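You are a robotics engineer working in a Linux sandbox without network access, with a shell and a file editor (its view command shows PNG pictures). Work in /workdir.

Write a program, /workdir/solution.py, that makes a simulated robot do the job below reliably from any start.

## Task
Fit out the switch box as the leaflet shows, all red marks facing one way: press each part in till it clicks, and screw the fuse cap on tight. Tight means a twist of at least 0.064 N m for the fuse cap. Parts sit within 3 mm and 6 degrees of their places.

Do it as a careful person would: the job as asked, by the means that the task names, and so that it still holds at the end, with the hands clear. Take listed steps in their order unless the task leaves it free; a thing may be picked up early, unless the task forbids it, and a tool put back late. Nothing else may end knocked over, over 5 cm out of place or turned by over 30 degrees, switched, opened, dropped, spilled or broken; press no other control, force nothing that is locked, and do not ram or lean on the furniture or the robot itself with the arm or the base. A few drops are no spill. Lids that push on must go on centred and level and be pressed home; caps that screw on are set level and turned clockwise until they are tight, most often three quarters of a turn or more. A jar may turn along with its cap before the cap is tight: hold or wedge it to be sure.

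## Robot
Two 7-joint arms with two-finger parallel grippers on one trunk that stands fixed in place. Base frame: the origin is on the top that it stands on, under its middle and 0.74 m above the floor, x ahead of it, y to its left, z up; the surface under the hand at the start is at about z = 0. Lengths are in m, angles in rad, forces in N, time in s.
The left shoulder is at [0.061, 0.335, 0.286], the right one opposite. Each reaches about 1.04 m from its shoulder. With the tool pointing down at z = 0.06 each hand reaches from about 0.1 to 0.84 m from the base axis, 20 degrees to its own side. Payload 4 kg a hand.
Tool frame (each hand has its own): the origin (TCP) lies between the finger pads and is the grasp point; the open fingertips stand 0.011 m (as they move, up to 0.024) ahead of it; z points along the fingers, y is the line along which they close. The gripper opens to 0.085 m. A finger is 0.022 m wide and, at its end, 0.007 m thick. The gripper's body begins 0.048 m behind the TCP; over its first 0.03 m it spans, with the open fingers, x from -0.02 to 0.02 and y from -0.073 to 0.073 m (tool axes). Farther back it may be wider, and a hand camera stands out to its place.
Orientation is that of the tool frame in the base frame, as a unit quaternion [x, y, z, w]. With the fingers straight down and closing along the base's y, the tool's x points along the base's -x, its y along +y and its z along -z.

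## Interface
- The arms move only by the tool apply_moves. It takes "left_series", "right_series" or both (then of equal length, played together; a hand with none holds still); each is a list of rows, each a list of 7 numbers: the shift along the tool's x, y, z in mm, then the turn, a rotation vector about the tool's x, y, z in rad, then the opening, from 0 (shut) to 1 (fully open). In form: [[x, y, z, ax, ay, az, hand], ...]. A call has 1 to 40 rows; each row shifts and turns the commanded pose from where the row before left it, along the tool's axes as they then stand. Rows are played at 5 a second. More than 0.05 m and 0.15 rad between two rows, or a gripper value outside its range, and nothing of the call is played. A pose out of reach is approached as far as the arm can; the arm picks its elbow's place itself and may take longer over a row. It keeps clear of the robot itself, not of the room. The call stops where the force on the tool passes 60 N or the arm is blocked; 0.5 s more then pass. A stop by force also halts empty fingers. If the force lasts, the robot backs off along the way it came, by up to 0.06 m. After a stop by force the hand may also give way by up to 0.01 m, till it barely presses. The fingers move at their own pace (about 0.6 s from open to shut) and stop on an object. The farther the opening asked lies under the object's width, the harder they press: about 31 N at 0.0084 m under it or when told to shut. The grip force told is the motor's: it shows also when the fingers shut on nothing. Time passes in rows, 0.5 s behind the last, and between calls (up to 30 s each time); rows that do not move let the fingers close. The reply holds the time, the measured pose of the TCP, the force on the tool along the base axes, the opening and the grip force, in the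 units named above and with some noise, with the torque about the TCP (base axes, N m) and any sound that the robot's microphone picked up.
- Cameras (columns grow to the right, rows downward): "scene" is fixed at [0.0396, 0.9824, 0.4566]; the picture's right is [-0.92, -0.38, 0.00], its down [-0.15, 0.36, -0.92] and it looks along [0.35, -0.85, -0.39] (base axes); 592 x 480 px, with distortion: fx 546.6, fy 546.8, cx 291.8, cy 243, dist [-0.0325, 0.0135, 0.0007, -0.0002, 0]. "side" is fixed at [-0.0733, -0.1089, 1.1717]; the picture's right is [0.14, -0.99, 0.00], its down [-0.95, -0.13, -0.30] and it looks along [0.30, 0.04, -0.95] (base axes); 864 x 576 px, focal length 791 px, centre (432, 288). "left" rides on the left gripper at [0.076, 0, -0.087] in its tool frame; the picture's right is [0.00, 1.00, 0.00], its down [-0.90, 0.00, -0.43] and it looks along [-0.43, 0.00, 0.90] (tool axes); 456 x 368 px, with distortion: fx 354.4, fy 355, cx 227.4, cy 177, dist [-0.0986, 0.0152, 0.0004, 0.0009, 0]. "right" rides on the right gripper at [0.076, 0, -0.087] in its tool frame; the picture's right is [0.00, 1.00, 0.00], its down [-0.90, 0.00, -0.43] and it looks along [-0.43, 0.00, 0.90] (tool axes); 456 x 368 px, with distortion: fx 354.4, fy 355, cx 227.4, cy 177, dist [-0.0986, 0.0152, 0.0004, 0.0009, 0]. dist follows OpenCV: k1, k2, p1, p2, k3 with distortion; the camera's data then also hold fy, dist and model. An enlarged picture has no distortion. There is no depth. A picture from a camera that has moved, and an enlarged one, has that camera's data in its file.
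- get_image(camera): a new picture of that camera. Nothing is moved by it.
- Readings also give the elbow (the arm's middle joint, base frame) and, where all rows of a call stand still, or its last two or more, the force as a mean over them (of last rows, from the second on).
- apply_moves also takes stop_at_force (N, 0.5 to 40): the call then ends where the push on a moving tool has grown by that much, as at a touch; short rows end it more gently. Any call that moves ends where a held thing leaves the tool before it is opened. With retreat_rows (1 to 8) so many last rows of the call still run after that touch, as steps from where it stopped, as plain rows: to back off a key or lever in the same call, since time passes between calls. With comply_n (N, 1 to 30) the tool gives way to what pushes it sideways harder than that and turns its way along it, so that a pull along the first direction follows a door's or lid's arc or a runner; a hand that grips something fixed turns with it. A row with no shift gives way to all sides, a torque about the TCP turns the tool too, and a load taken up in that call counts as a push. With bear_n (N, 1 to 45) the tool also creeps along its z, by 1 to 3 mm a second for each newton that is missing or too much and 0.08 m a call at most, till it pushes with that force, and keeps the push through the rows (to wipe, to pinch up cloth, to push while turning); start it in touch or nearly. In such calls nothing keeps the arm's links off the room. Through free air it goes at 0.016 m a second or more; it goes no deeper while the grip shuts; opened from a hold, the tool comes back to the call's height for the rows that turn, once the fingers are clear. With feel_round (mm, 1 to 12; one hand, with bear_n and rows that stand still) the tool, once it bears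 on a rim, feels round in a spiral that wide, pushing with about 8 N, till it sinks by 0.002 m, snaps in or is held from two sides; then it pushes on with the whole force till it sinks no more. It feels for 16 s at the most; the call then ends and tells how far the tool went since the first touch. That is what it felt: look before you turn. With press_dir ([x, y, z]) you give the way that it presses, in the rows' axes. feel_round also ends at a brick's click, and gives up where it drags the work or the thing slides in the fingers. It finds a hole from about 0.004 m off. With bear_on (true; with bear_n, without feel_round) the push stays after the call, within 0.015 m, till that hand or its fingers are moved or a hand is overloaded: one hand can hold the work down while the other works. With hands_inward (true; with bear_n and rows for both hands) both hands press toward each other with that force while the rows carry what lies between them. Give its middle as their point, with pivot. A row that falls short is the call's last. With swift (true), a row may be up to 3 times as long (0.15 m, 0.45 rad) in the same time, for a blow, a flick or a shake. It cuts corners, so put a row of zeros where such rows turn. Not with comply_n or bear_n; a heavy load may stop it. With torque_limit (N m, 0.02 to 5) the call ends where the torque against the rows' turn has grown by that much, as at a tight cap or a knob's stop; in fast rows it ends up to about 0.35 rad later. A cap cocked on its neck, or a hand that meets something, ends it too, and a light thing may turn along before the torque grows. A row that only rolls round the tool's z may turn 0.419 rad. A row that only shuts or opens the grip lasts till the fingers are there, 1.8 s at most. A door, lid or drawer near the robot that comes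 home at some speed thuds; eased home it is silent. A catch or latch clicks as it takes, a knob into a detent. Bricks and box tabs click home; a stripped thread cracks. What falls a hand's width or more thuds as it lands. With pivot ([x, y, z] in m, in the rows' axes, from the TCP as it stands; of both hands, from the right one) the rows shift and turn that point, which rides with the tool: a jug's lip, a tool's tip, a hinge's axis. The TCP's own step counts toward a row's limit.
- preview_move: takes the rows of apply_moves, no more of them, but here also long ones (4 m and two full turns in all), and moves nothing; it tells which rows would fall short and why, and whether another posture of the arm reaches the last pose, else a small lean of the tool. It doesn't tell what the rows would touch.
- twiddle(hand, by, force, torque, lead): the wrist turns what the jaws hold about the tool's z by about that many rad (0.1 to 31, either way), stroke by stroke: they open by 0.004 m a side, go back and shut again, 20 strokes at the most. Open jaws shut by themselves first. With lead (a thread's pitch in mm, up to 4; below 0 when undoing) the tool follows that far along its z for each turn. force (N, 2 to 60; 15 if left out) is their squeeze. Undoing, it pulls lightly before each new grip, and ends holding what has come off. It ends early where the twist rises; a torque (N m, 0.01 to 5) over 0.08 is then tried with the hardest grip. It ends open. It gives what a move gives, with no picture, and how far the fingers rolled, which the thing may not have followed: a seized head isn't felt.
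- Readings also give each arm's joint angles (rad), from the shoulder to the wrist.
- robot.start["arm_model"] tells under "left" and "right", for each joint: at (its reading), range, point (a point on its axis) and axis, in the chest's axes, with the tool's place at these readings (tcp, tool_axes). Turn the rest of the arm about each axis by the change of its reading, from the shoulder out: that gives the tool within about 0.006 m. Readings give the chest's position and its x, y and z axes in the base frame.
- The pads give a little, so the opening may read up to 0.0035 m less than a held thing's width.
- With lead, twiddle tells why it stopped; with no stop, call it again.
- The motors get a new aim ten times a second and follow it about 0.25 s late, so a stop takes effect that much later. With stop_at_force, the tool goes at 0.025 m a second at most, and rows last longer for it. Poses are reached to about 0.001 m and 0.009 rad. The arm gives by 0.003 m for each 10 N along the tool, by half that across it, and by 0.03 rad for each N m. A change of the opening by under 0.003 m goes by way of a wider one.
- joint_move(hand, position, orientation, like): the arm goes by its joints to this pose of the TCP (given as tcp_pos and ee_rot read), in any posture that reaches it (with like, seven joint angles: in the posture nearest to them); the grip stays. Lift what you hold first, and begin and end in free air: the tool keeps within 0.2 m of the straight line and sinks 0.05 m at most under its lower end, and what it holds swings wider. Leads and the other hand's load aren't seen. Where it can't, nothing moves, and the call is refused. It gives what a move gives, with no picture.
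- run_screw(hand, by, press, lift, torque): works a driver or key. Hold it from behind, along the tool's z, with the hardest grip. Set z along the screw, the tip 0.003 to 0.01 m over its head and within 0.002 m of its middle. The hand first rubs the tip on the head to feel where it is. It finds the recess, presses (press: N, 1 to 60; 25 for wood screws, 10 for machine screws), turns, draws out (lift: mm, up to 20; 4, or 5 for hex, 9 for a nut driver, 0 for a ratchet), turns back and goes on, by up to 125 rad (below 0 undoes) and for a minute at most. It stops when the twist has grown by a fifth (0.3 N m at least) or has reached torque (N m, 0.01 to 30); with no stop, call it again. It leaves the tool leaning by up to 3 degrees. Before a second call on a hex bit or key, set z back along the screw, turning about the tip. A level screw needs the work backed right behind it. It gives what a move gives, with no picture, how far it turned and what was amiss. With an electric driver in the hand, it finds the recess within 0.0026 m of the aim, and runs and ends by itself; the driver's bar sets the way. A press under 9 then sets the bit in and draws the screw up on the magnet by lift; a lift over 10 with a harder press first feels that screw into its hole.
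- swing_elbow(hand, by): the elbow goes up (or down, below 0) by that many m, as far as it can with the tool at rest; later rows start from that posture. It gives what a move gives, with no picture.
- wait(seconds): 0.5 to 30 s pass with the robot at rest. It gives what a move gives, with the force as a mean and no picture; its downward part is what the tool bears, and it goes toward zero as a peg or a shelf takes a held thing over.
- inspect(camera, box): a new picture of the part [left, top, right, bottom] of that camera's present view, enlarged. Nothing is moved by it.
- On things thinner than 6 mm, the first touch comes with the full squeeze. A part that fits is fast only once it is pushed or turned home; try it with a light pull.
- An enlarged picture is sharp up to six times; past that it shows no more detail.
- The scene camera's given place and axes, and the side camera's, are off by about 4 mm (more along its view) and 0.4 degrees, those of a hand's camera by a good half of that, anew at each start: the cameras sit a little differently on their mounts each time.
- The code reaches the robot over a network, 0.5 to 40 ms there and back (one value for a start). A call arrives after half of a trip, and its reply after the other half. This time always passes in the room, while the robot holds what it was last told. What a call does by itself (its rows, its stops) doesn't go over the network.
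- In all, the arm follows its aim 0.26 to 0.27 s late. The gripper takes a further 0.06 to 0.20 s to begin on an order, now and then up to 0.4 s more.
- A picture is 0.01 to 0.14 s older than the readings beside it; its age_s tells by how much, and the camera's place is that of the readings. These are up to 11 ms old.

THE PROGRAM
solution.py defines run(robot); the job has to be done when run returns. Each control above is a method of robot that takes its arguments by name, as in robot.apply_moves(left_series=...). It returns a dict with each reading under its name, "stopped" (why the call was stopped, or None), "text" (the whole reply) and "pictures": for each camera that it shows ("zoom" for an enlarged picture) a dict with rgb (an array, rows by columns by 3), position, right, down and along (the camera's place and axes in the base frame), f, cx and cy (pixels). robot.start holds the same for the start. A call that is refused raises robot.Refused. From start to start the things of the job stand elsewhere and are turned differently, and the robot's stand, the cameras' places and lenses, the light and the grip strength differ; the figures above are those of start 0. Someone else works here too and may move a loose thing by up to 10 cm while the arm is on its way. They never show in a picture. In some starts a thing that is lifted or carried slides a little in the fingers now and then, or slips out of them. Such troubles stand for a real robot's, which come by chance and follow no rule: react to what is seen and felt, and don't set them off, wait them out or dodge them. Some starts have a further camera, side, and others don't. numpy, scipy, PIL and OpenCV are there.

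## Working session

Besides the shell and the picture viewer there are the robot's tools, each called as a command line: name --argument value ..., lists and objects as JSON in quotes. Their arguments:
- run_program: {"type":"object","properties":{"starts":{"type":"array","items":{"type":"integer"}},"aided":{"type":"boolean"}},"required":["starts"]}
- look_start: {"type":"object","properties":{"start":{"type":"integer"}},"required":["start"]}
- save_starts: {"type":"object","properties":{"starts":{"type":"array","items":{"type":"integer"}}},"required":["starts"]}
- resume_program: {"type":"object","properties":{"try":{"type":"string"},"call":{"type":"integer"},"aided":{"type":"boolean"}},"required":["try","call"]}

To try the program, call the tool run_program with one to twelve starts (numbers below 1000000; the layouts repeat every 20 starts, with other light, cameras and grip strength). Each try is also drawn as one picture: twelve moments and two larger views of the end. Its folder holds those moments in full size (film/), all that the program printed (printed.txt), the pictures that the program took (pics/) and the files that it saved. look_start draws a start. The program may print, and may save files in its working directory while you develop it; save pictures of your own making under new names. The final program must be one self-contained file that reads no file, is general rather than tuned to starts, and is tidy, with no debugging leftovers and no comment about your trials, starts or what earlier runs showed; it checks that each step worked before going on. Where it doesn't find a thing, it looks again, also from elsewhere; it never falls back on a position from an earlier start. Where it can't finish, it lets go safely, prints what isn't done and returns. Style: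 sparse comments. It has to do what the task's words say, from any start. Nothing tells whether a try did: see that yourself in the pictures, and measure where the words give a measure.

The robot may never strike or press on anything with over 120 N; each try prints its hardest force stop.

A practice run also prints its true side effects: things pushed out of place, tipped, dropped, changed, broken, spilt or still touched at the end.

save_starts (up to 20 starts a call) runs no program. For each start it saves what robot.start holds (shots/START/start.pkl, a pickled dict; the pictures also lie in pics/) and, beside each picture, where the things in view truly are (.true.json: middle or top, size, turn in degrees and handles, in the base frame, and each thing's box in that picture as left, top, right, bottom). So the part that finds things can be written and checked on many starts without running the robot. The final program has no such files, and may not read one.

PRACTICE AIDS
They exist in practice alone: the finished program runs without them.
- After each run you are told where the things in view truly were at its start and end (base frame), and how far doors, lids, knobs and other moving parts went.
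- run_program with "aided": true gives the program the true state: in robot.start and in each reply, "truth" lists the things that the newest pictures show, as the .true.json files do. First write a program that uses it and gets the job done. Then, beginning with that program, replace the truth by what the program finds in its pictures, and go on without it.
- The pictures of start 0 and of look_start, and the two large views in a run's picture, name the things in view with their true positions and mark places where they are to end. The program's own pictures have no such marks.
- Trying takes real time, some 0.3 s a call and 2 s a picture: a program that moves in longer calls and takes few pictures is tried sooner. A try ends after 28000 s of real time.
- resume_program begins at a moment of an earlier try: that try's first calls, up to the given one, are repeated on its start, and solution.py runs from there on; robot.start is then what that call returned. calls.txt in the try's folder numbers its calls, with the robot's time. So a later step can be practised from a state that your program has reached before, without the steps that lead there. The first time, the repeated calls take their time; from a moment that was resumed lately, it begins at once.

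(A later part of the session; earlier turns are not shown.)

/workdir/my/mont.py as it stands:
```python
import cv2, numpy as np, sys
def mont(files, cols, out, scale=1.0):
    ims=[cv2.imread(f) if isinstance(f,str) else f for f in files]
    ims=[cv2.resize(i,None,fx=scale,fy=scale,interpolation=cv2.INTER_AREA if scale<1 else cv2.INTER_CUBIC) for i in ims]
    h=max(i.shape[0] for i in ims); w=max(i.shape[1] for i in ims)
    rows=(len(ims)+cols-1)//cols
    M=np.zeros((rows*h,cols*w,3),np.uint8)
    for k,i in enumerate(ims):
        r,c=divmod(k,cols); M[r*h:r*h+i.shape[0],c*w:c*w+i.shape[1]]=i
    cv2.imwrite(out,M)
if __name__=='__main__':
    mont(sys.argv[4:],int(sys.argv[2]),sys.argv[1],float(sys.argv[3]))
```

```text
truly, at the end (base frame, m): cartridge fuse middle [0.304, -0.045, 0.052], turned -67.0 degrees; switch box middle [0.27, 0.028, 0.021], turned 76.0 degrees; pilot lamp module middle [0.222, -0.024, 0.041], turned -104.0 degrees; narrow switch module middle [0.228, 0.0, 0.041], turned 76.0 degrees; three-pin socket module middle [0.237, 0.036, 0.039], turned 76.0 degrees; fan regulator module middle [0.249, 0.085, 0.045], turned 76.0 degrees; fuse holder module middle [0.303, -0.045, 0.042], turned 76.0 degrees; narrow switch module middle [0.309, -0.02, 0.041], turned 76.0 degrees; two-pin socket module middle [0.318, 0.016, 0.039], turned 76.0 degrees; wide switch module middle [0.33, 0.064, 0.041], turned 76.0 degrees; trim frame middle [0.237, 0.036, 0.047], turned -104.0 degrees; trim frame middle [0.318, 0.016, 0.047], turned -104.0 degrees; regulator knob middle [0.249, 0.085, 0.063], turned 77.0 degrees; fuse cap middle [0.303, -0.045, 0.064], turned -3.0 degrees; three-pin adaptor middle [0.237, 0.036, 0.062], turned 76.0 degrees; plug-in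 night lamp middle [0.281, 0.021, 0.071], turned -14.0 degrees
Trying again: the narrow switch slipped out of the fingers.
Trying again: the three-pin socket slipped out of the fingers.
Trying again: the two-pin socket slipped out of the fingers.
Trying again: the frame slipped out of the fingers.
Trying again: the fuse cap slipped out of the fingers.
Trying again: the adaptor slipped out of the fingers.
Trying again: the night lamp slipped out of the fingers.
Trying again: no way to grip the night lamp.
Trying again: no way to grip the night lamp.
Trying again: no way to grip the night lamp.
Trying again: no way to grip the night lamp.
Trying again: no way to grip the night lamp.
Trying again: no way to grip the night lamp.
Trying again: no way to grip the night lamp.
Trying again: no way to grip the night lamp.
Trying again: no way to grip the night lamp.
Trying again: no way to grip the night lamp.
Trying again: no way to grip the night lamp.
Trying again: no way to grip the night lamp.
Trying again: no way to grip the night lamp.
Trying again: no way to grip the night lamp.
Trying again: no way to grip the night lamp.
Trying again: no way to grip the night lamp.
Trying again: no way to grip the night lamp.
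Trying again: no way to grip the night lamp.
Trying again: no way to grip the night lamp.
Stopped: too many tries.
Not done: night lamp.
 926 1871.7 end cpu 510 rss 589 /workdir/runs/035_start1024

start 1025: the program ran to its end; ended at 1329 s after 709 calls; force stops 0; side effects: none; picture: runs/035_start1025/film.png
truly, at the start (base frame, m): cartridge fuse middle [0.265, -0.334, 0.02], turned -86.0 degrees; switch box middle [0.416, 0.058, 0.021], turned -87.0 degrees; pilot lamp module middle [0.31, 0.32, 0.021], turned 159.0 degrees; narrow switch module middle [0.363, 0.386, 0.021], turned -178.0 degrees; three-pin socket module middle [0.24, 0.309, 0.019], turned 173.0 degrees; fan regulator module middle [0.42, 0.474, 0.025], turned 82.0 degrees; fuse holder module middle [0.239, 0.368, 0.022], turned 75.0 degrees; narrow switch module middle [0.367, 0.267, 0.021], turned 68.0 degrees; two-pin socket module middle [0.256, -0.019, 0.015], turned -62.0 degrees; wide switch module middle [0.448, 0.295, 0.021], turned 11.0 degrees; trim frame middle [0.368, -0.223, 0.016], turned -86.0 degrees; trim frame middle [0.452, -0.217, 0.016], turned -86.0 degrees; regulator knob middle [0.358, -0.506, 0.009], turned -1.0 degrees; fuse cap middle [0.314, -0.335, 0.014], turned 55.0 degrees; three-pin adaptor middle [0.173, -0.382, 0.021], turned -70.0 degrees; plug-in night lamp middle [0.259, -0.083, 0.02], turned -112.0 degrees
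truly, at the end (base frame, m): cartridge fuse middle [0.362, 0.117, 0.052], turned 41.0 degrees; switch box middle [0.416, 0.058, 0.021], turned -86.0 degrees; pilot lamp module middle [0.446, 0.123, 0.042], turned 94.0 degrees; narrow switch module middle [0.447, 0.098, 0.041], turned -87.0 degrees; three-pin socket module middle [0.45, 0.061, 0.039], turned -86.0 degrees; fan regulator module middle [0.453, 0.011, 0.045], turned -86.0 degrees; fuse holder module middle [0.362, 0.118, 0.042], turned 94.0 degrees; narrow switch module middle [0.364, 0.093, 0.041], turned -86.0 degrees; two-pin socket module middle [0.366, 0.055, 0.039], turned -87.0 degrees; wide switch module middle [0.369, 0.005, 0.041], turned -87.0 degrees; trim frame middle [0.45, 0.061, 0.047], turned -86.0 degrees; trim frame middle [0.366, 0.055, 0.047], turned -87.0 degrees; regulator knob middle [0.453, 0.011, 0.063], turned -88.0 degrees; fuse cap middle [0.362, 0.118, 0.064], turned 112.0 degrees; three-pin adaptor middle [0.107, -0.448, 0.021], turned -70.0 degrees; plug-in night lamp middle [0.259, -0.083, 0.02], turned -112.0 degrees
Trying again: the three-pin socket slipped out of the fingers.
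Trying again: the fan regulator slipped out of the fingers.
Trying again: the two-pin socket slipped out of the fingers.
Trying again: the wide switch slipped out of the fingers.
Trying again: the frame slipped out of the fingers.
Trying again: the fuse slipped out of the fingers.
Trying again: the knob slipped out of the fingers.
Trying again: the adaptor did not come up in the grip.
Trying again: no clear way.
Trying again: no clear way.
Trying again: no clear way.
Trying again: no clear way.
Trying again: no clear way.
Trying again: no clear way.
Trying again: no clear way.
Trying again: no clear way.
Trying again: no clear way.
Trying again: no clear way.
Trying again: no clear way.
Trying again: no clear way.
Trying again: no clear way.
Trying again: no clear way.
Trying again: no clear way.
Trying again: no clear way.
Trying again: no clear way.
Trying again: no clear way.
Trying again: no clear way.
Stopped: too many tries.
Not done: adaptor, night lamp.
 709 1328.8 end cpu 363 rss 599 /workdir/runs/035_start1025

start 1026: the program ran to its end; ended at 1370 s after 744 calls; force stops 0; side effects: none; picture: runs/035_start1026/film.png
truly, at the start (base frame, m): cartridge fuse middle [0.276, -0.435, 0.02], turned -90.0 degrees; switch box middle [0.298, -0.067, 0.021], turned -42.0 degrees; pilot lamp module middle [0.297, 0.144, 0.021], turned 18.0 degrees; narrow switch module middle [0.488, 0.333, 0.021], turned -118.0 degrees; three-pin socket module middle [0.386, 0.223, 0.019], turned 7.0 degrees; fan regulator module middle [0.25, 0.217, 0.025], turned 47.0 degrees; fuse holder module middle [0.295, 0.32, 0.022], turned -170.0 degrees; narrow switch module middle [0.398, 0.121, 0.021], turned 39.0 degrees; two-pin socket module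 middle [0.059, 0.2, 0.015], turned -2.0 degrees; wide switch module middle [0.141, 0.13, 0.017], turned 93.0 degrees; trim frame middle [0.386, -0.33, 0.016], turned -90.0 degrees; trim frame middle [0.471, -0.33, 0.016], turned -90.0 degrees; regulator knob middle [0.605, -0.334, 0.009], turned -147.0 degrees; fuse cap middle [0.228, -0.358, 0.014], turned -102.0 degrees; three-pin adaptor middle [0.168, -0.451, 0.024], turned -65.0 degrees; plug-in night lamp middle [0.467, -0.511, 0.035], turned -147.0 degrees
truly, at the end (base frame, m): switch box middle [0.298, -0.068, 0.021], turned -42.0 degrees; pilot lamp module middle [0.274, -0.001, 0.042], turned -42.0 degrees; narrow switch module middle [0.293, -0.018, 0.042], turned -42.0 degrees; three-pin socket module middle [0.321, -0.043, 0.039], turned -42.0 degrees; fan regulator module middle [0.358, -0.076, 0.045], turned -42.0 degrees; fuse holder module middle [0.218, -0.064, 0.042], turned -42.0 degrees; narrow switch module middle [0.237, -0.08, 0.041], turned -43.0 degrees; two-pin socket module middle [0.265, -0.105, 0.039], turned -42.0 degrees; wide switch module middle [0.303, -0.139, 0.041], turned -42.0 degrees; trim frame middle [0.321, -0.043, 0.047], turned 138.0 degrees; trim frame middle [0.265, -0.105, 0.047], turned 138.0 degrees; regulator knob middle [0.358, -0.076, 0.063], turned -41.0 degrees; fuse cap middle [0.218, -0.064, 0.064], turned -13.0 degrees; three-pin adaptor middle [0.321, -0.043, 0.062], turned -42.0 degrees; plug-in night lamp middle [0.265, -0.105, 0.069], turned -42.0 degrees; blue parts tray middle [0.371, 0.24, 0.008], turned -90.0 degrees
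Trying again: the pilot lamp slipped out of the fingers.
Trying again: the two-pin socket slipped out of the fingers.
Trying again: the wide switch slipped out of the fingers.
Trying again: the fuse slipped out of the fingers.
Trying again: the fuse slipped out of the fingers.
Trying again: the fuse cap slipped out of the fingers.
The switch box is fitted out.
 744 1369.9 end cpu 167 rss 613 /workdir/runs/035_start1026

start 1028: the program ran to its end; ended at 869 s after 455 calls; force stops 0; side effects: none; picture: runs/035_start1028/film.png
truly, at the start (base frame, m): switch box middle [0.326, -0.077, 0.021], turned -87.0 degrees; pilot lamp module middle [0.579, 0.203, 0.017], turned -176.0 degrees; narrow switch module middle [0.12, 0.21, 0.017], turned 161.0 degrees; three-pin socket module middle [0.274, 0.362, 0.019], turned 14.0 degrees; fan regulator module middle [0.391, 0.212, 0.025], turned -4.0 degrees; fuse holder module middle [0.326, 0.121, 0.022], turned -8.0 degrees; narrow switch module middle [0.467, 0.338, 0.021], turned -24.0 degrees; two-pin socket module middle [0.276, 0.24, 0.019], turned -150.0 degrees; wide switch module middle [0.487, 0.262, 0.021], turned 169.0 degrees; trim frame middle [0.386, -0.33, 0.016], turned -90.0 degrees; trim frame middle [0.471, -0.33, 0.016], turned -90.0 degrees; regulator knob middle [0.098, -0.216, 0.009], turned 54.0 degrees; fuse cap middle [0.241, -0.243, 0.014], turned 119.0 degrees; three-pin adaptor middle [0.152, -0.005, 0.024], turned 120.0 degrees; plug-in night lamp middle [0.482, -0.173, 0.031], turned 138.0 degrees; blue parts tray middle [0.371, -0.37, 0.012], turned -90.0 degrees
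truly, at the end (base frame, m): cartridge fuse middle [0.276, -0.435, 0.02], turned -90.0 degrees; switch box middle [0.326, -0.077, 0.021], turned -87.0 degrees; pilot lamp module middle [0.356, -0.012, 0.041], turned -87.0 degrees; narrow switch module middle [0.12, 0.21, 0.017], turned 161.0 degrees; three-pin socket module middle [0.36, -0.075, 0.039], turned -87.0 degrees; fan regulator module middle [0.282, -0.111, 0.067], turned 22.0 degrees; fuse holder module middle [0.326, 0.121, 0.022], turned -8.0 degrees; narrow switch module middle [0.358, -0.037, 0.042], turned -87.0 degrees; two-pin socket module middle [0.276, 0.24, 0.019], turned -150.0 degrees; wide switch module middle [0.487, 0.262, 0.021], turned 169.0 degrees; trim frame middle [0.386, -0.33, 0.016], turned -90.0 degrees; trim frame middle [0.471, -0.33, 0.016], turned -90.0 degrees; regulator knob middle [0.098, -0.216, 0.009], turned 54.0 degrees; fuse cap middle [0.241, -0.243, 0.014], turned 119.0 degrees; three-pin adaptor middle [0.152, -0.005, 0.024], turned 120.0 degrees; plug-in night lamp middle [0.482, -0.173, 0.031], turned 138.0 degrees
Trying again: the narrow switch did not come up in the grip.
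Trying again: the fan regulator slipped out of the fingers.
 456  868.8 CRASH Traceback (most recent call last):
  File "solution.py", line 2106, in run
    try: (resumed if robot.start['t'] > 1 else _run)(REC)
         ~~~~~~~~~~~~~~~~~~~~~~~~~~~~~~~~~~~~~~~~~~~^^^^^
  File "solution.py", line 1973, in run
    stage()
    ~~~~~^^
  File "solution.py", line 1952, in work
    self.persist(self.fit)
    ~~~~~~~~~~~~^^^^^^^^^^
  File "solution.py", line 1941, in persist
    if action(*arguments) is not False:
       ~~~~~~^^^^^^^^^^^^
  File "solution.py", line 2013, in g
    r = f(*a, **k)
  File "solution.py", line 2013, in g
    r = f(*a, **k)
  File "solution.py", line 1912, in fit
    arm = self.fetch(self.todo[0])
  File "solution.py", line 1785, in fetch
    part = self.choose(step.kind)
  File "solution.py", line 1771, in choose
    self.scout.seek(kind)
    ~~~~~~~~~~~~~~~^^^^^^
  File "solution.py", line 2013, in g
    r = f(*a, **k)
  File "solution.py", line 1669, in seek
    self.look_on()
    ~~~~~~~~~~~~^^
  File "solution.py", line 1649, in look_on
    self.scan_top(bases[0])
    ~~~~~~~~~~~~~^^^^^^^^^^
  File "solution.py", line 1570, in scan_top
    arm = self.visit(base.middle + 0.03 * Z, 0.32, eyes=[view.eye for view in views])
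  File "solution.py", line 2013, in g
    r = f(*a, **k)
  File "solution.py", line 1396, in visit
    room.travel(arm, T)
    ~~~~~~~~~~~^^^^^^^^
  File "solution.py", line 1141, in travel
    self.move(arm, above)
    ~~~~~~~~~^^^^^^^^^^^^
  File "solution.py", line 1125, in move
    arm.go(stop, q)
    ~~~~~~^^^^^^^^^
  File "solution.py", line 952, in go
    stopped = self.call('joint_move', hand=self.hand, position=T[:3, 3].tolist(), like=q.tolist(),
                        orientation=Rot.from_matrix(T[:3, :3]).as_quat().tolist())
  File "solution.py", line 904, in call
    reply = getattr(self.robot, control)(**arguments)
  File "solution.py", line 1989, in call
    if s.t > STASH.get('progress', 0) + LIMIT: raise TimeUp
                                               ^^^^^^^^^^^^
<run_path>.TimeUp

 456  868.8 end cpu 373 rss 495 /workdir/runs/035_start1028

start 1029: the program ran to its end; ended at 1163 s after 661 calls; force stops 0; side effects: sb trim is still touched; picture: runs/035_start1029/film.png
truly, at the start (base frame, m): cartridge fuse middle [0.276, -0.335, 0.02], turned -90.0 degrees; switch box middle [0.266, 0.061, 0.021], turned -84.0 degrees; pilot lamp module middle [0.437, 0.136, 0.017], turned -156.0 degrees; narrow switch module middle [0.251, 0.479, 0.021], turned 91.0 degrees; three-pin socket module middle [0.435, 0.318, 0.019], turned 120.0 degrees; fan regulator module middle [0.389, 0.423, 0.025], turned -89.0 degrees; fuse holder module middle [0.465, -0.015, 0.018], turned 113.0 degrees; narrow switch module middle [0.23, 0.407, 0.021], turned 177.0 degrees; two-pin socket module middle [0.454, 0.43, 0.019], turned -169.0 degrees; wide switch module middle [0.31, 0.26, 0.021], turned -96.0 degrees; trim frame middle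 [0.386, -0.23, 0.016], turned -90.0 degrees; trim frame middle [0.471, -0.23, 0.016], turned -90.0 degrees; regulator knob middle [0.447, -0.466, 0.009], turned -141.0 degrees; fuse cap middle [0.414, -0.084, 0.01], turned -96.0 degrees; three-pin adaptor middle [0.575, -0.317, 0.024], turned 156.0 degrees; plug-in night lamp middle [0.301, -0.386, 0.035], turned 85.0 degrees
truly, at the end (base frame, m): cartridge fuse middle [0.276, -0.335, 0.02], turned -90.0 degrees; switch box middle [0.265, 0.059, 0.021], turned -83.0 degrees; pilot lamp module middle [0.292, 0.125, 0.041], turned -83.0 degrees; narrow switch module middle [0.295, 0.1, 0.041], turned -83.0 degrees; three-pin socket module middle [0.299, 0.063, 0.039], turned -83.0 degrees; fan regulator module middle [0.305, 0.014, 0.045], turned -83.0 degrees; fuse holder module middle [0.208, 0.115, 0.043], turned 97.0 degrees; narrow switch module middle [0.211, 0.091, 0.041], turned -83.0 degrees; two-pin socket module middle [0.216, 0.053, 0.039], turned 97.0 degrees; wide switch module middle [0.221, 0.004, 0.041], turned -84.0 degrees; trim frame middle [0.299, 0.063, 0.047], turned -84.0 degrees; trim frame middle [0.215, 0.053, 0.047], turned 97.0 degrees; regulator knob middle [0.447, -0.466, 0.009], turned -141.0 degrees; fuse cap middle [0.413, -0.084, 0.01], turned -94.0 degrees; three-pin adaptor middle [0.575, -0.317, 0.024], turned 156.0 degrees; plug-in night lamp middle [0.301, -0.386, 0.035], turned 85.0 degrees
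Trying again: the three-pin socket slipped out of the fingers.
Trying again: the narrow switch slipped out of the fingers.
Trying again: the narrow switch did not come up in the grip.
Trying again: the frame slipped out of the fingers.
Trying again: the frame did not click in.
Trying again: the frame did not click in.
Trying again: the frame did not click in.
Trying again: the frame slipped out of the fingers.
 662 1162.5 CRASH Traceback (most recent call last):
  File "solution.py", line 2106, in run
    try: (resumed if robot.start['t'] > 1 else _run)(REC)
         ~~~~~~~~~~~~~~~~~~~~~~~~~~~~~~~~~~~~~~~~~~~^^^^^
  File "solution.py", line 1973, in run
    stage()
    ~~~~~^^
  File "solution.py", line 1952, in work
    self.persist(self.fit)
    ~~~~~~~~~~~~^^^^^^^^^^
  File "solution.py", line 1941, in persist
    if action(*arguments) is not False:
       ~~~~~~^^^^^^^^^^^^
  File "solution.py", line 2013, in g
    r = f(*a, **k)
  File "solution.py", line 2013, in g
    r = f(*a, **k)
  File "solution.py", line 1917, in fit
    home, clicked = self.push_in(arm, self.line_up(arm, step), step.entry * MM)
                    ~~~~~~~~~~~~^^^^^^^^^^^^^^^^^^^^^^^^^^^^^^^^^^^^^^^^^^^^^^^
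  File "solution.py", line 2013, in g
    r = f(*a, **k)
  File "solution.py", line 1839, in push_in
    arm.bear(force)
    ~~~~~~~~^^^^^^^
  File "solution.py", line 935, in bear
    self.rows([STILL] * rows, bear_n=force, press_dir=(-self.T[2, :3]).tolist(), **options or {'comply_n': 1})
    ~~~~~~~~~^^^^^^^^^^^^^^^^^^^^^^^^^^^^^^^^^^^^^^^^^^^^^^^^^^^^^^^^^^^^^^^^^^^^^^^^^^^^^^^^^^^^^^^^^^^^^^^^^
  File "solution.py", line 919, in rows
    stopped = self.call('apply_moves', **{f'{self.hand}_series': series}, **options)
  File "solution.py", line 904, in call
    reply = getattr(self.robot, control)(**arguments)
  File "solution.py", line 1989, in call
    if s.t > STASH.get('progress', 0) + LIMIT: raise TimeUp
                                               ^^^^^^^^^^^^
<run_path>.TimeUp

 662 1162.5 end cpu 150 rss 560 /workdir/runs/035_start1029

start 1030: the program ran to its end; ended at 1540 s after 837 calls; force stops 0; side effects: none; picture: runs/035_start1030/film.png
truly, at the start (base frame, m): cartridge fuse middle [0.276, -0.335, 0.02], turned -90.0 degrees; switch box middle [0.246, 0.001, 0.021], turned -179.0 degrees; pilot lamp module middle [0.346, 0.23, 0.021], turned 177.0 degrees; narrow switch module middle [0.202, 0.134, 0.017], turned 72.0 degrees; three-pin socket module middle [0.152, 0.203, 0.015], turned 66.0 degrees; fan regulator module middle [0.438, 0.455, 0.025], turned 141.0 degrees; fuse holder module middle [0.359, 0.413, 0.022], turned 16.0 degrees; narrow switch module middle [0.262, 0.241, 0.021], turned -39.0 degrees; two-pin socket module middle [0.461, 0.126, 0.015], turned -32.0 degrees; wide switch module middle [0.402, 0.222, 0.021], turned 112.0 degrees; trim frame middle [0.386, -0.23, 0.016], turned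 -90.0 degrees; trim frame middle [0.471, -0.23, 0.016], turned -90.0 degrees; regulator knob middle [0.48, -0.092, 0.009], turned 28.0 degrees; fuse cap middle [0.534, -0.472, 0.01], turned -127.0 degrees; three-pin adaptor middle [0.318, -0.328, 0.028], turned -168.0 degrees; plug-in night lamp middle [0.451, -0.027, 0.031], turned 60.0 degrees
truly, at the end (base frame, m): cartridge fuse middle [0.307, 0.053, 0.052], turned -28.0 degrees; switch box middle [0.246, 0.001, 0.021], turned -179.0 degrees; pilot lamp module middle [0.31, -0.031, 0.041], turned 1.0 degrees; narrow switch module middle [0.282, 0.052, 0.042], turned -179.0 degrees; three-pin socket module middle [0.247, -0.033, 0.039], turned -179.0 degrees; fan regulator module middle [0.197, -0.034, 0.045], turned -179.0 degrees; fuse holder module middle [0.307, 0.053, 0.042], turned 1.0 degrees; narrow switch module middle [0.284, -0.031, 0.042], turned -179.0 degrees; two-pin socket module middle [0.245, 0.051, 0.039], turned 1.0 degrees; wide switch module middle [0.195, 0.05, 0.041], turned -179.0 degrees; trim frame middle [0.247, -0.033, 0.047], turned -179.0 degrees; trim frame middle [0.245, 0.051, 0.047], turned -179.0 degrees; regulator knob middle [0.197, -0.034, 0.063], turned -179.0 degrees; fuse cap middle [0.307, 0.053, 0.065], turned -121.0 degrees; three-pin adaptor middle [0.247, -0.033, 0.062], turned -179.0 degrees; plug-in night lamp middle [0.245, 0.051, 0.069], turned 1.0 degrees
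Trying again: the pilot lamp slipped out of the fingers.
Trying again: the narrow switch slipped out of the fingers.
Trying again: the two-pin socket slipped out of the fingers.
Trying again: the knob slipped out of the fingers.
Trying again: the fuse cap slipped out of the fingers.
Trying again: the adaptor slipped out of the fingers.
Trying again: the night lamp slipped out of the fingers.
The switch box is fitted out.
 837 1539.9 end cpu 179 rss 610 /workdir/runs/035_start1030

start 1031: the program ran to its end; ended at 1200 s after 624 calls; force stops 0; side effects: sb switch on the floor; picture: runs/035_start1031/film.png
truly, at the start (base frame, m): switch box middle [0.403, -0.078, 0.021], turned -92.0 degrees; pilot lamp module middle [0.114, 0.194, 0.017], turned 84.0 degrees; narrow switch module middle [0.13, 0.261, 0.017], turned 106.0 degrees; three-pin socket module middle [0.45, 0.216, 0.019], turned 66.0 degrees; fan regulator module middle [0.247, 0.327, 0.025], turned 23.0 degrees; fuse holder module middle [0.422, 0.142, 0.022], turned 0.0 degrees; narrow switch module middle [0.13, 0.422, 0.017], turned 69.0 degrees; two-pin socket module middle [0.231, 0.026, 0.015], turned 140.0 degrees; wide switch module middle [0.275, 0.227, 0.021], turned 71.0 degrees; trim frame middle [0.365, -0.359, 0.016], turned -87.0 degrees; trim frame middle [0.45, -0.354, 0.016], turned -87.0 degrees; regulator knob middle [0.57, -0.552, 0.009], turned 49.0 degrees; fuse cap middle [0.289, -0.51, 0.014], turned -59.0 degrees; three-pin adaptor middle [0.47, -0.499, 0.028], turned -89.0 degrees; plug-in night lamp middle [0.235, -0.09, 0.031], turned 115.0 degrees; switch box leaflet middle [0.629, -0.055, 0.133], turned -90.0 degrees
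truly, at the end (base frame, m): switch box middle [0.404, -0.078, 0.021], turned -92.0 degrees; pilot lamp module middle [0.44, -0.017, 0.041], turned 88.0 degrees; narrow switch module middle [0.439, -0.041, 0.041], turned -92.0 degrees; three-pin socket module middle [0.437, -0.079, 0.039], turned -93.0 degrees; fan regulator module middle [0.436, -0.129, 0.045], turned -92.0 degrees; fuse holder module middle [0.356, -0.013, 0.042], turned -92.0 degrees; narrow switch module middle [-0.133, -0.022, -0.718], turned 20.0 degrees; two-pin socket module middle [0.231, 0.026, 0.015], turned 140.0 degrees; wide switch module middle [0.275, 0.227, 0.021], turned 71.0 degrees; trim frame middle [0.365, -0.359, 0.016], turned -87.0 degrees; trim frame middle [0.45, -0.354, 0.016], turned -87.0 degrees; regulator knob middle [0.57, -0.552, 0.009], turned 49.0 degrees; fuse cap middle [0.289, -0.51, 0.014], turned -59.0 degrees; three-pin adaptor middle [0.47, -0.499, 0.028], turned -89.0 degrees; plug-in night lamp middle [0.235, -0.09, 0.031], turned 115.0 degrees; blue parts tray middle [0.352, -0.4, 0.012], turned -87.0 degrees
Trying again: the fuse holder slipped out of the fingers.
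Trying again: no clear way.
Trying again: the narrow switch slipped out of the fingers.
Trying again: no narrow switch was found.
 625 1200.5 CRASH Traceback (most recent call last):
  File "solution.py", line 2106, in run
    try: (resumed if robot.start['t'] > 1 else _run)(REC)
         ~~~~~~~~~~~~~~~~~~~~~~~~~~~~~~~~~~~~~~~~~~~^^^^^
  File "solution.py", line 1973, in run
    stage()
    ~~~~~^^
  File "solution.py", line 1952, in work
    self.persist(self.fit)
    ~~~~~~~~~~~~^^^^^^^^^^
  File "solution.py", line 1941, in persist
    if action(*arguments) is not False:
       ~~~~~~^^^^^^^^^^^^
  File "solution.py", line 2013, in g
    r = f(*a, **k)
  File "solution.py", line 2013, in g
    r = f(*a, **k)
  File "solution.py", line 1912, in fit
    arm = self.fetch(self.todo[0])
  File "solution.py", line 1785, in fetch
    part = self.choose(step.kind)
  File "solution.py", line 1771, in choose
    self.scout.seek(kind)
    ~~~~~~~~~~~~~~~^^^^^^
  File "solution.py", line 2013, in g
    r = f(*a, **k)
  File "solution.py", line 1669, in seek
    self.look_on()
    ~~~~~~~~~~~~^^
  File "solution.py", line 1646, in look_on
    self.examine(arm, part)
    ~~~~~~~~~~~~^^^^^^^^^^^
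  File "solution.py", line 2013, in g
    r = f(*a, **k)
  File "solution.py", line 1602, in examine
    view, framing = self.look(arm, part.corners, 0.02, part), part.kind == 'frame'
                    ~~~~~~~~~^^^^^^^^^^^^^^^^^^^^^^^^^^^^^^^
  File "solution.py", line 1363, in look
    view = arm.picture(P, pad)
  File "solution.py", line 970, in picture
    return View(self.robot.inspect(camera=self.hand, box=[int(v) for v in (*low, *high)])['pictures']['zoom'], self.mount, self.gain)
                ~~~~~~~~~~~~~~~~~~^^^^^^^^^^^^^^^^^^^^^^^^^^^^^^^^^^^^^^^^^^^^^^^^^^^^^^^
  File "solution.py", line 1989, in call
    if s.t > STASH.get('progress', 0) + LIMIT: raise TimeUp
                                               ^^^^^^^^^^^^
<run_path>.TimeUp

 625 1200.5 end cpu 172 rss 556 /workdir/runs/035_start1031

start 1032: the program ran to its end; ended at 1632 s after 864 calls; force stops 0; side effects: none; picture: runs/035_start1032/film.png
truly, at the start (base frame, m): cartridge fuse middle [0.276, -0.335, 0.02], turned -90.0 degrees; switch box middle [0.411, 0.059, 0.021], turned -95.0 degrees; pilot lamp module middle [0.501, 0.415, 0.021], turned 127.0 degrees; narrow switch module middle [0.377, 0.573, 0.017], turned 73.0 degrees; three-pin socket module middle [0.569, 0.328, 0.015], turned 90.0 degrees; fan regulator module middle [0.416, 0.399, 0.025], turned -149.0 degrees; fuse holder module middle [0.392, 0.219, 0.022], turned -164.0 degrees; narrow switch module middle [0.309, 0.319, 0.021], turned -53.0 degrees; two-pin socket module middle [0.252, 0.118, 0.015], turned 80.0 degrees; wide switch module middle [0.282, 0.385, 0.021], turned 19.0 degrees; trim frame middle [0.386, -0.23, 0.016], turned -90.0 degrees; trim frame middle [0.471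, -0.23, 0.016], turned -90.0 degrees; regulator knob middle [0.278, -0.457, 0.009], turned -34.0 degrees; fuse cap middle [0.319, -0.23, 0.014], turned 170.0 degrees; three-pin adaptor middle [0.089, -0.227, 0.024], turned -94.0 degrees; plug-in night lamp middle [0.23, 0.047, 0.031], turned -92.0 degrees
truly, at the end (base frame, m): switch box middle [0.411, 0.059, 0.021], turned -95.0 degrees; pilot lamp module middle [0.451, 0.118, 0.041], turned 85.0 degrees; narrow switch module middle [0.448, 0.094, 0.042], turned -95.0 degrees; three-pin socket module middle [0.444, 0.056, 0.039], turned -95.0 degrees; fan regulator module middle [0.44, 0.007, 0.045], turned -95.0 degrees; fuse holder module middle [0.367, 0.126, 0.042], turned -95.0 degrees; narrow switch module middle [0.365, 0.101, 0.041], turned -95.0 degrees; two-pin socket module middle [0.361, 0.064, 0.039], turned 85.0 degrees; wide switch module middle [0.356, 0.014, 0.041], turned -95.0 degrees; trim frame middle [0.444, 0.056, 0.047], turned -95.0 degrees; trim frame middle [0.361, 0.064, 0.047], turned -95.0 degrees; regulator knob middle [0.44, 0.007, 0.063], turned -96.0 degrees; fuse cap middle [0.367, 0.126, 0.064], turned -99.0 degrees; three-pin adaptor middle [0.445, 0.056, 0.063], turned -95.0 degrees; plug-in night lamp middle [0.361, 0.065, 0.069], turned 85.0 degrees; blue parts tray middle [0.371, -0.27, 0.012], turned -90.0 degrees
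Trying again: the narrow switch slipped out of the fingers.
Trying again: the narrow switch slipped out of the fingers.
Trying again: the wide switch slipped out of the fingers.
Trying again: the wide switch slipped out of the fingers.
Trying again: the frame slipped out of the fingers.
Trying again: the fuse slipped out of the fingers.
Trying again: the fuse slipped out of the fingers.
Trying again: the knob slipped out of the fingers.
Trying again: the fuse cap slipped out of the fingers.
Trying again: the night lamp slipped out of the fingers.
The switch box is fitted out.
 864 1632.3 end cpu 253 rss 577 /workdir/runs/035_start1032

start 1034: the program ran to its end; ended at 1162 s after 650 calls; force stops 0; side effects: none; picture: runs/035_start1034/film.png
truly, at the start (base frame, m): cartridge fuse middle [0.255, -0.32, 0.02], turned -88.0 degrees; switch box middle [0.399, 0.047, 0.021], turned -91.0 degrees; pilot lamp module middle [0.179, 0.079, 0.017], turned -169.0 degrees; narrow switch module middle [0.487, 0.459, 0.021], turned 162.0 degrees; three-pin socket module middle [0.472, 0.373, 0.019], turned -48.0 degrees; fan regulator module middle [0.373, 0.264, 0.025], turned -10.0 degrees; fuse holder module middle [0.278, 0.132, 0.018], turned 165.0 degrees; narrow switch module middle [0.116, 0.118, 0.017], turned -114.0 degrees; two-pin socket module middle [0.451, 0.267, 0.019], turned 108.0 degrees; wide switch module middle [0.265, 0.329, 0.021], turned 159.0 degrees; trim frame middle [0.361, -0.211, 0.016], turned -88.0 degrees; trim frame middle [0.446, -0.208, 0.016], turned -88.0 degrees; regulator knob middle [0.53, -0.472, 0.009], turned -154.0 degrees; fuse cap middle [0.21, -0.349, 0.014], turned -94.0 degrees; three-pin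 adaptor middle [0.17, -0.193, 0.024], turned 14.0 degrees; plug-in night lamp middle [0.234, -0.086, 0.031], turned 155.0 degrees
truly, at the end (base frame, m): cartridge fuse middle [0.255, -0.32, 0.02], turned -88.0 degrees; switch box middle [0.399, 0.047, 0.021], turned -91.0 degrees; pilot lamp module middle [0.435, 0.108, 0.041], turned 88.0 degrees; narrow switch module middle [0.714, 0.448, 0.012], turned -141.0 degrees; three-pin socket module middle [0.433, 0.046, 0.039], turned -92.0 degrees; fan regulator module middle [0.432, -0.004, 0.045], turned -92.0 degrees; fuse holder module middle [0.351, 0.11, 0.043], turned 89.0 degrees; narrow switch module middle [0.435, 0.083, 0.041], turned -92.0 degrees; two-pin socket module middle [0.451, 0.267, 0.019], turned 108.0 degrees; wide switch module middle [0.265, 0.329, 0.021], turned 159.0 degrees; trim frame middle [0.361, -0.211, 0.016], turned -88.0 degrees; trim frame middle [0.446, -0.208, 0.016], turned -88.0 degrees; regulator knob middle [0.53, -0.472, 0.009], turned -154.0 degrees; fuse cap middle [0.21, -0.349, 0.014], turned -94.0 degrees; three-pin adaptor middle [0.17, -0.193, 0.024], turned 14.0 degrees; plug-in night lamp middle [0.234, -0.086, 0.031], turned 155.0 degrees
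Trying again: the narrow switch slipped out of the fingers.
Trying again: no narrow switch was found.
 651 1161.9 CRASH Traceback (most recent call last):
  File "solution.py", line 2106, in run
    try: (resumed if robot.start['t'] > 1 else _run)(REC)
         ~~~~~~~~~~~~~~~~~~~~~~~~~~~~~~~~~~~~~~~~~~~^^^^^
  File "solution.py", line 1973, in run
    stage()
    ~~~~~^^
  File "solution.py", line 1952, in work
    self.persist(self.fit)
    ~~~~~~~~~~~~^^^^^^^^^^
  File "solution.py", line 1941, in persist
    if action(*arguments) is not False:
       ~~~~~~^^^^^^^^^^^^
  File "solution.py", line 2013, in g
    r = f(*a, **k)
  File "solution.py", line 2013, in g
    r = f(*a, **k)
  File "solution.py", line 1912, in fit
    arm = self.fetch(self.todo[0])
  File "solution.py", line 1785, in fetch
    part = self.choose(step.kind)
  File "solution.py", line 1771, in choose
    self.scout.seek(kind)
    ~~~~~~~~~~~~~~~^^^^^^
  File "solution.py", line 2013, in g
    r = f(*a, **k)
  File "solution.py", line 1669, in seek
    self.look_on()
    ~~~~~~~~~~~~^^
  File "solution.py", line 1653, in look_on
    self.scan(self.visit(np.r_[spot[:2].clip(*room.table + [[0.12], [-0.12]]), 0], 0.34))
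              ~~~~~~~~~~^^^^^^^^^^^^^^^^^^^^^^^^^^^^^^^^^^^^^^^^^^^^^^^^^^^^^^^^^^^^^^^^
  File "solution.py", line 2013, in g
    r = f(*a, **k)
  File "solution.py", line 1396, in visit
    room.travel(arm, T)
    ~~~~~~~~~~~^^^^^^^^
  File "solution.py", line 1141, in travel
    self.move(arm, above)
    ~~~~~~~~~^^^^^^^^^^^^
  File "solution.py", line 1125, in move
    arm.go(stop, q)
    ~~~~~~^^^^^^^^^
  File "solution.py", line 952, in go
    stopped = self.call('joint_move', hand=self.hand, position=T[:3, 3].tolist(), like=q.tolist(),
                        orientation=Rot.from_matrix(T[:3, :3]).as_quat().tolist())
  File "solution.py", line 904, in call
    reply = getattr(self.robot, control)(**arguments)
  File "solution.py", line 1989, in call
    if s.t > STASH.get('progress', 0) + LIMIT: raise TimeUp
                                               ^^^^^^^^^^^^
<run_path>.TimeUp

 651 1161.9 end cpu 236 rss 485 /workdir/runs/035_start1034
```

```bash
cd /workdir; ls runs/035_start1023; cat runs/035_start1023/printed.txt | tail -5; tail -5 runs/035_start1023/calls.txt | cut -c1-250; for r in 1020 1034; do echo == $r; grep -n -A22 "DROP" runs/035_start$r/log.txt | tail -24 | cut -c1-140; done; cat my/rec.py
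```

```text
calls.txt
film
film.png
pics
printed.txt
solution.py
Trying again: the narrow switch slipped out of the fingers.
Trying again: the two-pin socket slipped out of the fingers.
Trying again: the frame slipped out of the fingers.
Trying again: the frame slipped out of the fingers.
416 706.3 s joint_move
417 706.3 s inspect
418 712.8 s inspect
419 714.5 s joint_move
420 714.5 s inspect
== 1020
--
337: 455  830.4 DROP fuse [313.5  33.6 140.8]
338- 457  832.5 TROUBLE the fuse slipped out of the fingers
339- 457  832.5 DOUBT [313.4  33.4 140.8]
340- 457  832.5 == fuse
341- 459  835.3 visit right [360.1 -28.9  62.9] 0.32
342- 460  835.3 box [1. 1. 0.] [-0.  -0.  -0.3] sup 0.74 5335
343- 461  835.3 see fuse mid [430.  -68.   45.1] yaw -50.5 tilt 90.0 fit 0.71 v1 
344- 463  841.2 visit right [430.  -68.   45.1] 0.25
345- 464  841.2 see fuse cap mid [435.2 -54.5  49.6] yaw 117.9 tilt 118.5 fit 0.69 v1 
346- 464  841.2 see None 
347- 464  841.2 examined fuse -> GONE
348- 466  841.2 see fuse mid [ 460.9 -153.4    7. ] yaw -1.9 tilt 90.0 fit 0.19 v1 
349- 467  841.2 see fuse mid [ 510.6 -156.1    7.1] yaw -25.0 tilt 90.0 fit 0.10 v1 
350- 468  847.0 visit right [296. 136.   0.] 0.34
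351- 470  850.0 visit right [ 204. -160.    0.] 0.34
352- 472  854.6 visit right [340. 300.   0.] 0.34
353- 474  858.1 visit right [361.  -30.   62.9] 0.32
354- 475  858.1 box [-0.1 -0.8 -0. ] [-0. -0. -0.] sup 0.67 5271
355- 476  858.1 see None 
356- 478  858.1 see fuse mid [ 335.9 -132.2    3. ] yaw -6.3 tilt 90.0 fit 0.29 v1 
357- 479  858.1 see fuse mid [ 348.3 -155.8   19.9] yaw -10.5 tilt 0.0 fit 0.20 v1 
358- 480  864.1 visit right [ 374.2 -288.4   43.6] 0.32
359- 481  864.1 see None 
== 1034
84: 127  237.1 DROP narrow switch [486.1 430.5 143.9]
85- 128  238.2    apply l  [482.7 430.  170. ] F [0.3, 0.4, 0.0] gap 0.057 heard: thud
86- 129  239.4 TROUBLE the narrow switch slipped out of the fingers
87- 129  239.4 DOUBT [486.2 430.7 143.9]
88- 129  239.4 == narrow switch
89- 132  243.9 visit left [492. 448.   0.] 0.34
90- 134  246.9 visit left [620. 444.   0.] 0.34
91- 136  250.1 visit left [344. 408.   0.] 0.34
92- 138  253.9 visit left [548. 280.   0.] 0.34
93- 140  256.2 visit left [398.2  45.7  58.1] 0.32
94- 141  256.2 box [-1.2  0.7  0. ] [ 0.  -0.  -0.3] sup 0.93 2315
95- 142  256.2 see None 
96- 144  256.2 see fuse cap mid [ 522.8 -240.5   10. ] yaw -12.4 tilt 0.0 fit 0.00 v1 
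97- 145  262.6 visit left [ 520. -204.    0.] 0.34
98- 147  262.6 see fuse cap mid [ 493.3 -171.6   17.3] yaw 123.1 tilt 110.7 fit 0.19 v1 
99- 148  262.6 see fuse cap mid [ 495.8 -266.9   17.3] yaw 104.8 tilt 110.3 fit 0.17 v1 
100- 149  266.0 visit left [ 354.7 -231.3   43.2] 0.32
101- 150  266.0 see narrow switch mid [ 356.2 -271.6   27.2] yaw -88.2 tilt 149.5 fit 0.48 v1 
102- 152  266.0 see knob mid [ 192.8 -411.1   12.2] yaw -94.5 tilt 0.0 fit 0.08 v1 
103- 155  279.9 visit right [ 224. -404.    0.] 0.34
104- 157  279.9 see knob mid [ 205.6 -369.8   19.9] yaw -86.3 tilt 118.2 fit 0.30 v1 
105- 158  279.9 see fuse cap mid [  60.5 -402.6   13.6] yaw 102.1 tilt 117.1 fit 0.25 v1 
106- 159  286.7 visit right [  72. -136.    0.] 0.34
# rec.py RUN cols scale call...: montage of the pictures of these calls (a-b for ranges) in /tmp/m.png
import sys,pickle,glob,cv2,functools,numpy as np
sys.path.insert(0,'/workdir/my')
from mont import mont
@functools.lru_cache(None)
def rec(run):
    start,calls=pickle.load(open(f'/workdir/runs/{run}/rec.pkl','rb'))
    F=sorted(glob.glob(f'/workdir/runs/{run}/pics/*_zoom.png'),key=lambda f:int(f.split('/')[-1].split('_')[0]))
    N=[i+1 for i,c in enumerate(calls) if c[0]=='inspect']
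    return start,calls,dict(zip(N,F))
def pic(run,n):
    _,calls,F=rec(run); return dict(calls[n-1][2]['pictures']['zoom'],rgb=cv2.imread(F[n])[:,:,::-1].copy())
if __name__=='__main__':
    F=rec(sys.argv[1])[2]; ims=[]
    for a in sys.argv[4:]:
        lo,hi=(map(int,a.split('-')) if '-' in a else (int(a),)*2)
        for n in range(lo,hi+1):
            if n in F:
                im=cv2.imread(F[n]); k=min(1,400/im.shape[0]); im=cv2.resize(im,None,fx=k,fy=k); cv2.putText(im,str(n),(5,25),0,0.8,(0,255,255),2); ims.append(im)
    mont(ims,int(sys.argv[2]),'/tmp/m.png',float(sys.argv[3]))
```

```bash
cd /workdir; tail -32 runs/035_start1023/calls.txt | tr '\n' ';'; ls runs/035_start1023/pics | tail -12; ls -la --time-style=full-iso runs/035_start1023/pics | tail -8; ls -la --time-style=full-iso runs/035_start1023/ runs/035_start1028 | cut -c20-; free -m; dmesg 2>/dev/null | tail -5; cat /sys/fs/cgroup/memory.events /sys/fs/cgroup/memory.max /sys/fs/cgroup/memory.peak 2>/dev/null
```

```text
389 665.8 s joint_move;390 667.3 s apply_moves;391 670.6 s apply_moves;392 672.0 s apply_moves;393 673.7 s apply_moves;394 675.1 s apply_moves;395 675.9 s apply_moves;396 676.0 s inspect;397 677.2 s apply_moves;398 680.8 s joint_move;399 681.6 s joint_move;400 681.6 s inspect;401 681.9 s inspect;402 682.9 s apply_moves;403 684.0 s joint_move;404 686.5 s apply_moves;405 687.7 s apply_moves;406 689.0 s apply_moves;407 690.3 s apply_moves;408 694.0 s joint_move;409 694.9 s apply_moves;410 696.0 s apply_moves;411 697.2 s apply_moves;412 698.9 s joint_move;413 698.9 s inspect;414 699.0 s inspect;415 701.1 s inspect;416 706.3 s joint_move;417 706.3 s inspect;418 712.8 s inspect;419 714.5 s joint_move;420 714.5 s inspect;456_zoom.json
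456_zoom.png
457_zoom.json
457_zoom.png
458_zoom.json
458_zoom.png
460_zoom.json
460_zoom.png
461_zoom.json
461_zoom.png
463_zoom.json
463_zoom.png
-rw-r--r-- 1 agent agent    200 1970-01-01 00:00:00.000000000 +0000 458_zoom.json
-rw-r--r-- 1 agent agent 255109 1970-01-01 00:00:00.000000000 +0000 458_zoom.png
-rw-r--r-- 1 agent agent    200 1970-01-01 00:00:00.000000000 +0000 460_zoom.json
-rw-r--r-- 1 agent agent 248024 1970-01-01 00:00:00.000000000 +0000 460_zoom.png
-rw-r--r-- 1 agent agent    200 1970-01-01 00:00:00.000000000 +0000 461_zoom.json
-rw-r--r-- 1 agent agent 251869 1970-01-01 00:00:00.000000000 +0000 461_zoom.png
-rw-r--r-- 1 agent agent    201 1970-01-01 00:00:00.000000000 +0000 463_zoom.json
-rw-r--r-- 1 agent agent 218160 1970-01-01 00:00:00.000000000 +0000 463_zoom.png
:

 agent    4096 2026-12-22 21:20:51.493533098 +0000 .
 agent    4096 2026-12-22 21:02:07.145485675 +0000 ..
 agent    9275 1970-01-01 00:00:00.000000000 +0000 calls.txt
 agent    4096 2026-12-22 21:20:48.793532984 +0000 film
 agent 1202766 1970-01-01 00:00:00.000000000 +0000 film.png
 agent   12288 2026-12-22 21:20:06.889445846 +0000 pics
 agent     225 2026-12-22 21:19:22.845529359 +0000 printed.txt
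 agent  110383 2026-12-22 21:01:37.431348850 +0000 solution.py



 agent    4096 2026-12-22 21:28:01.953551254 +0000 .
 agent    4096 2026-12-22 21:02:07.145485675 +0000 ..
 agent    9688 1970-01-01 00:00:00.000000000 +0000 calls.txt
 agent    4096 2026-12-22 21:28:01.909551252 +0000 film
 agent 1240695 1970-01-01 00:00:00.000000000 +0000 film.png
 agent   26864 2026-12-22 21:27:20.475029360 +0000 log.txt
 agent   20480 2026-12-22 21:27:19.279799066 +0000 pics
 agent    2203 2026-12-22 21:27:20.469549504 +0000 printed.txt
 agent 5014495 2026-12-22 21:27:20.485549505 +0000 rec.pkl
 agent  110383 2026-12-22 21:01:32.732132249 +0000 solution.py
               total        used        free      shared  buff/cache   available
Mem:            3984         315        3730          13         125        3668
Swap:              0           0           0
```

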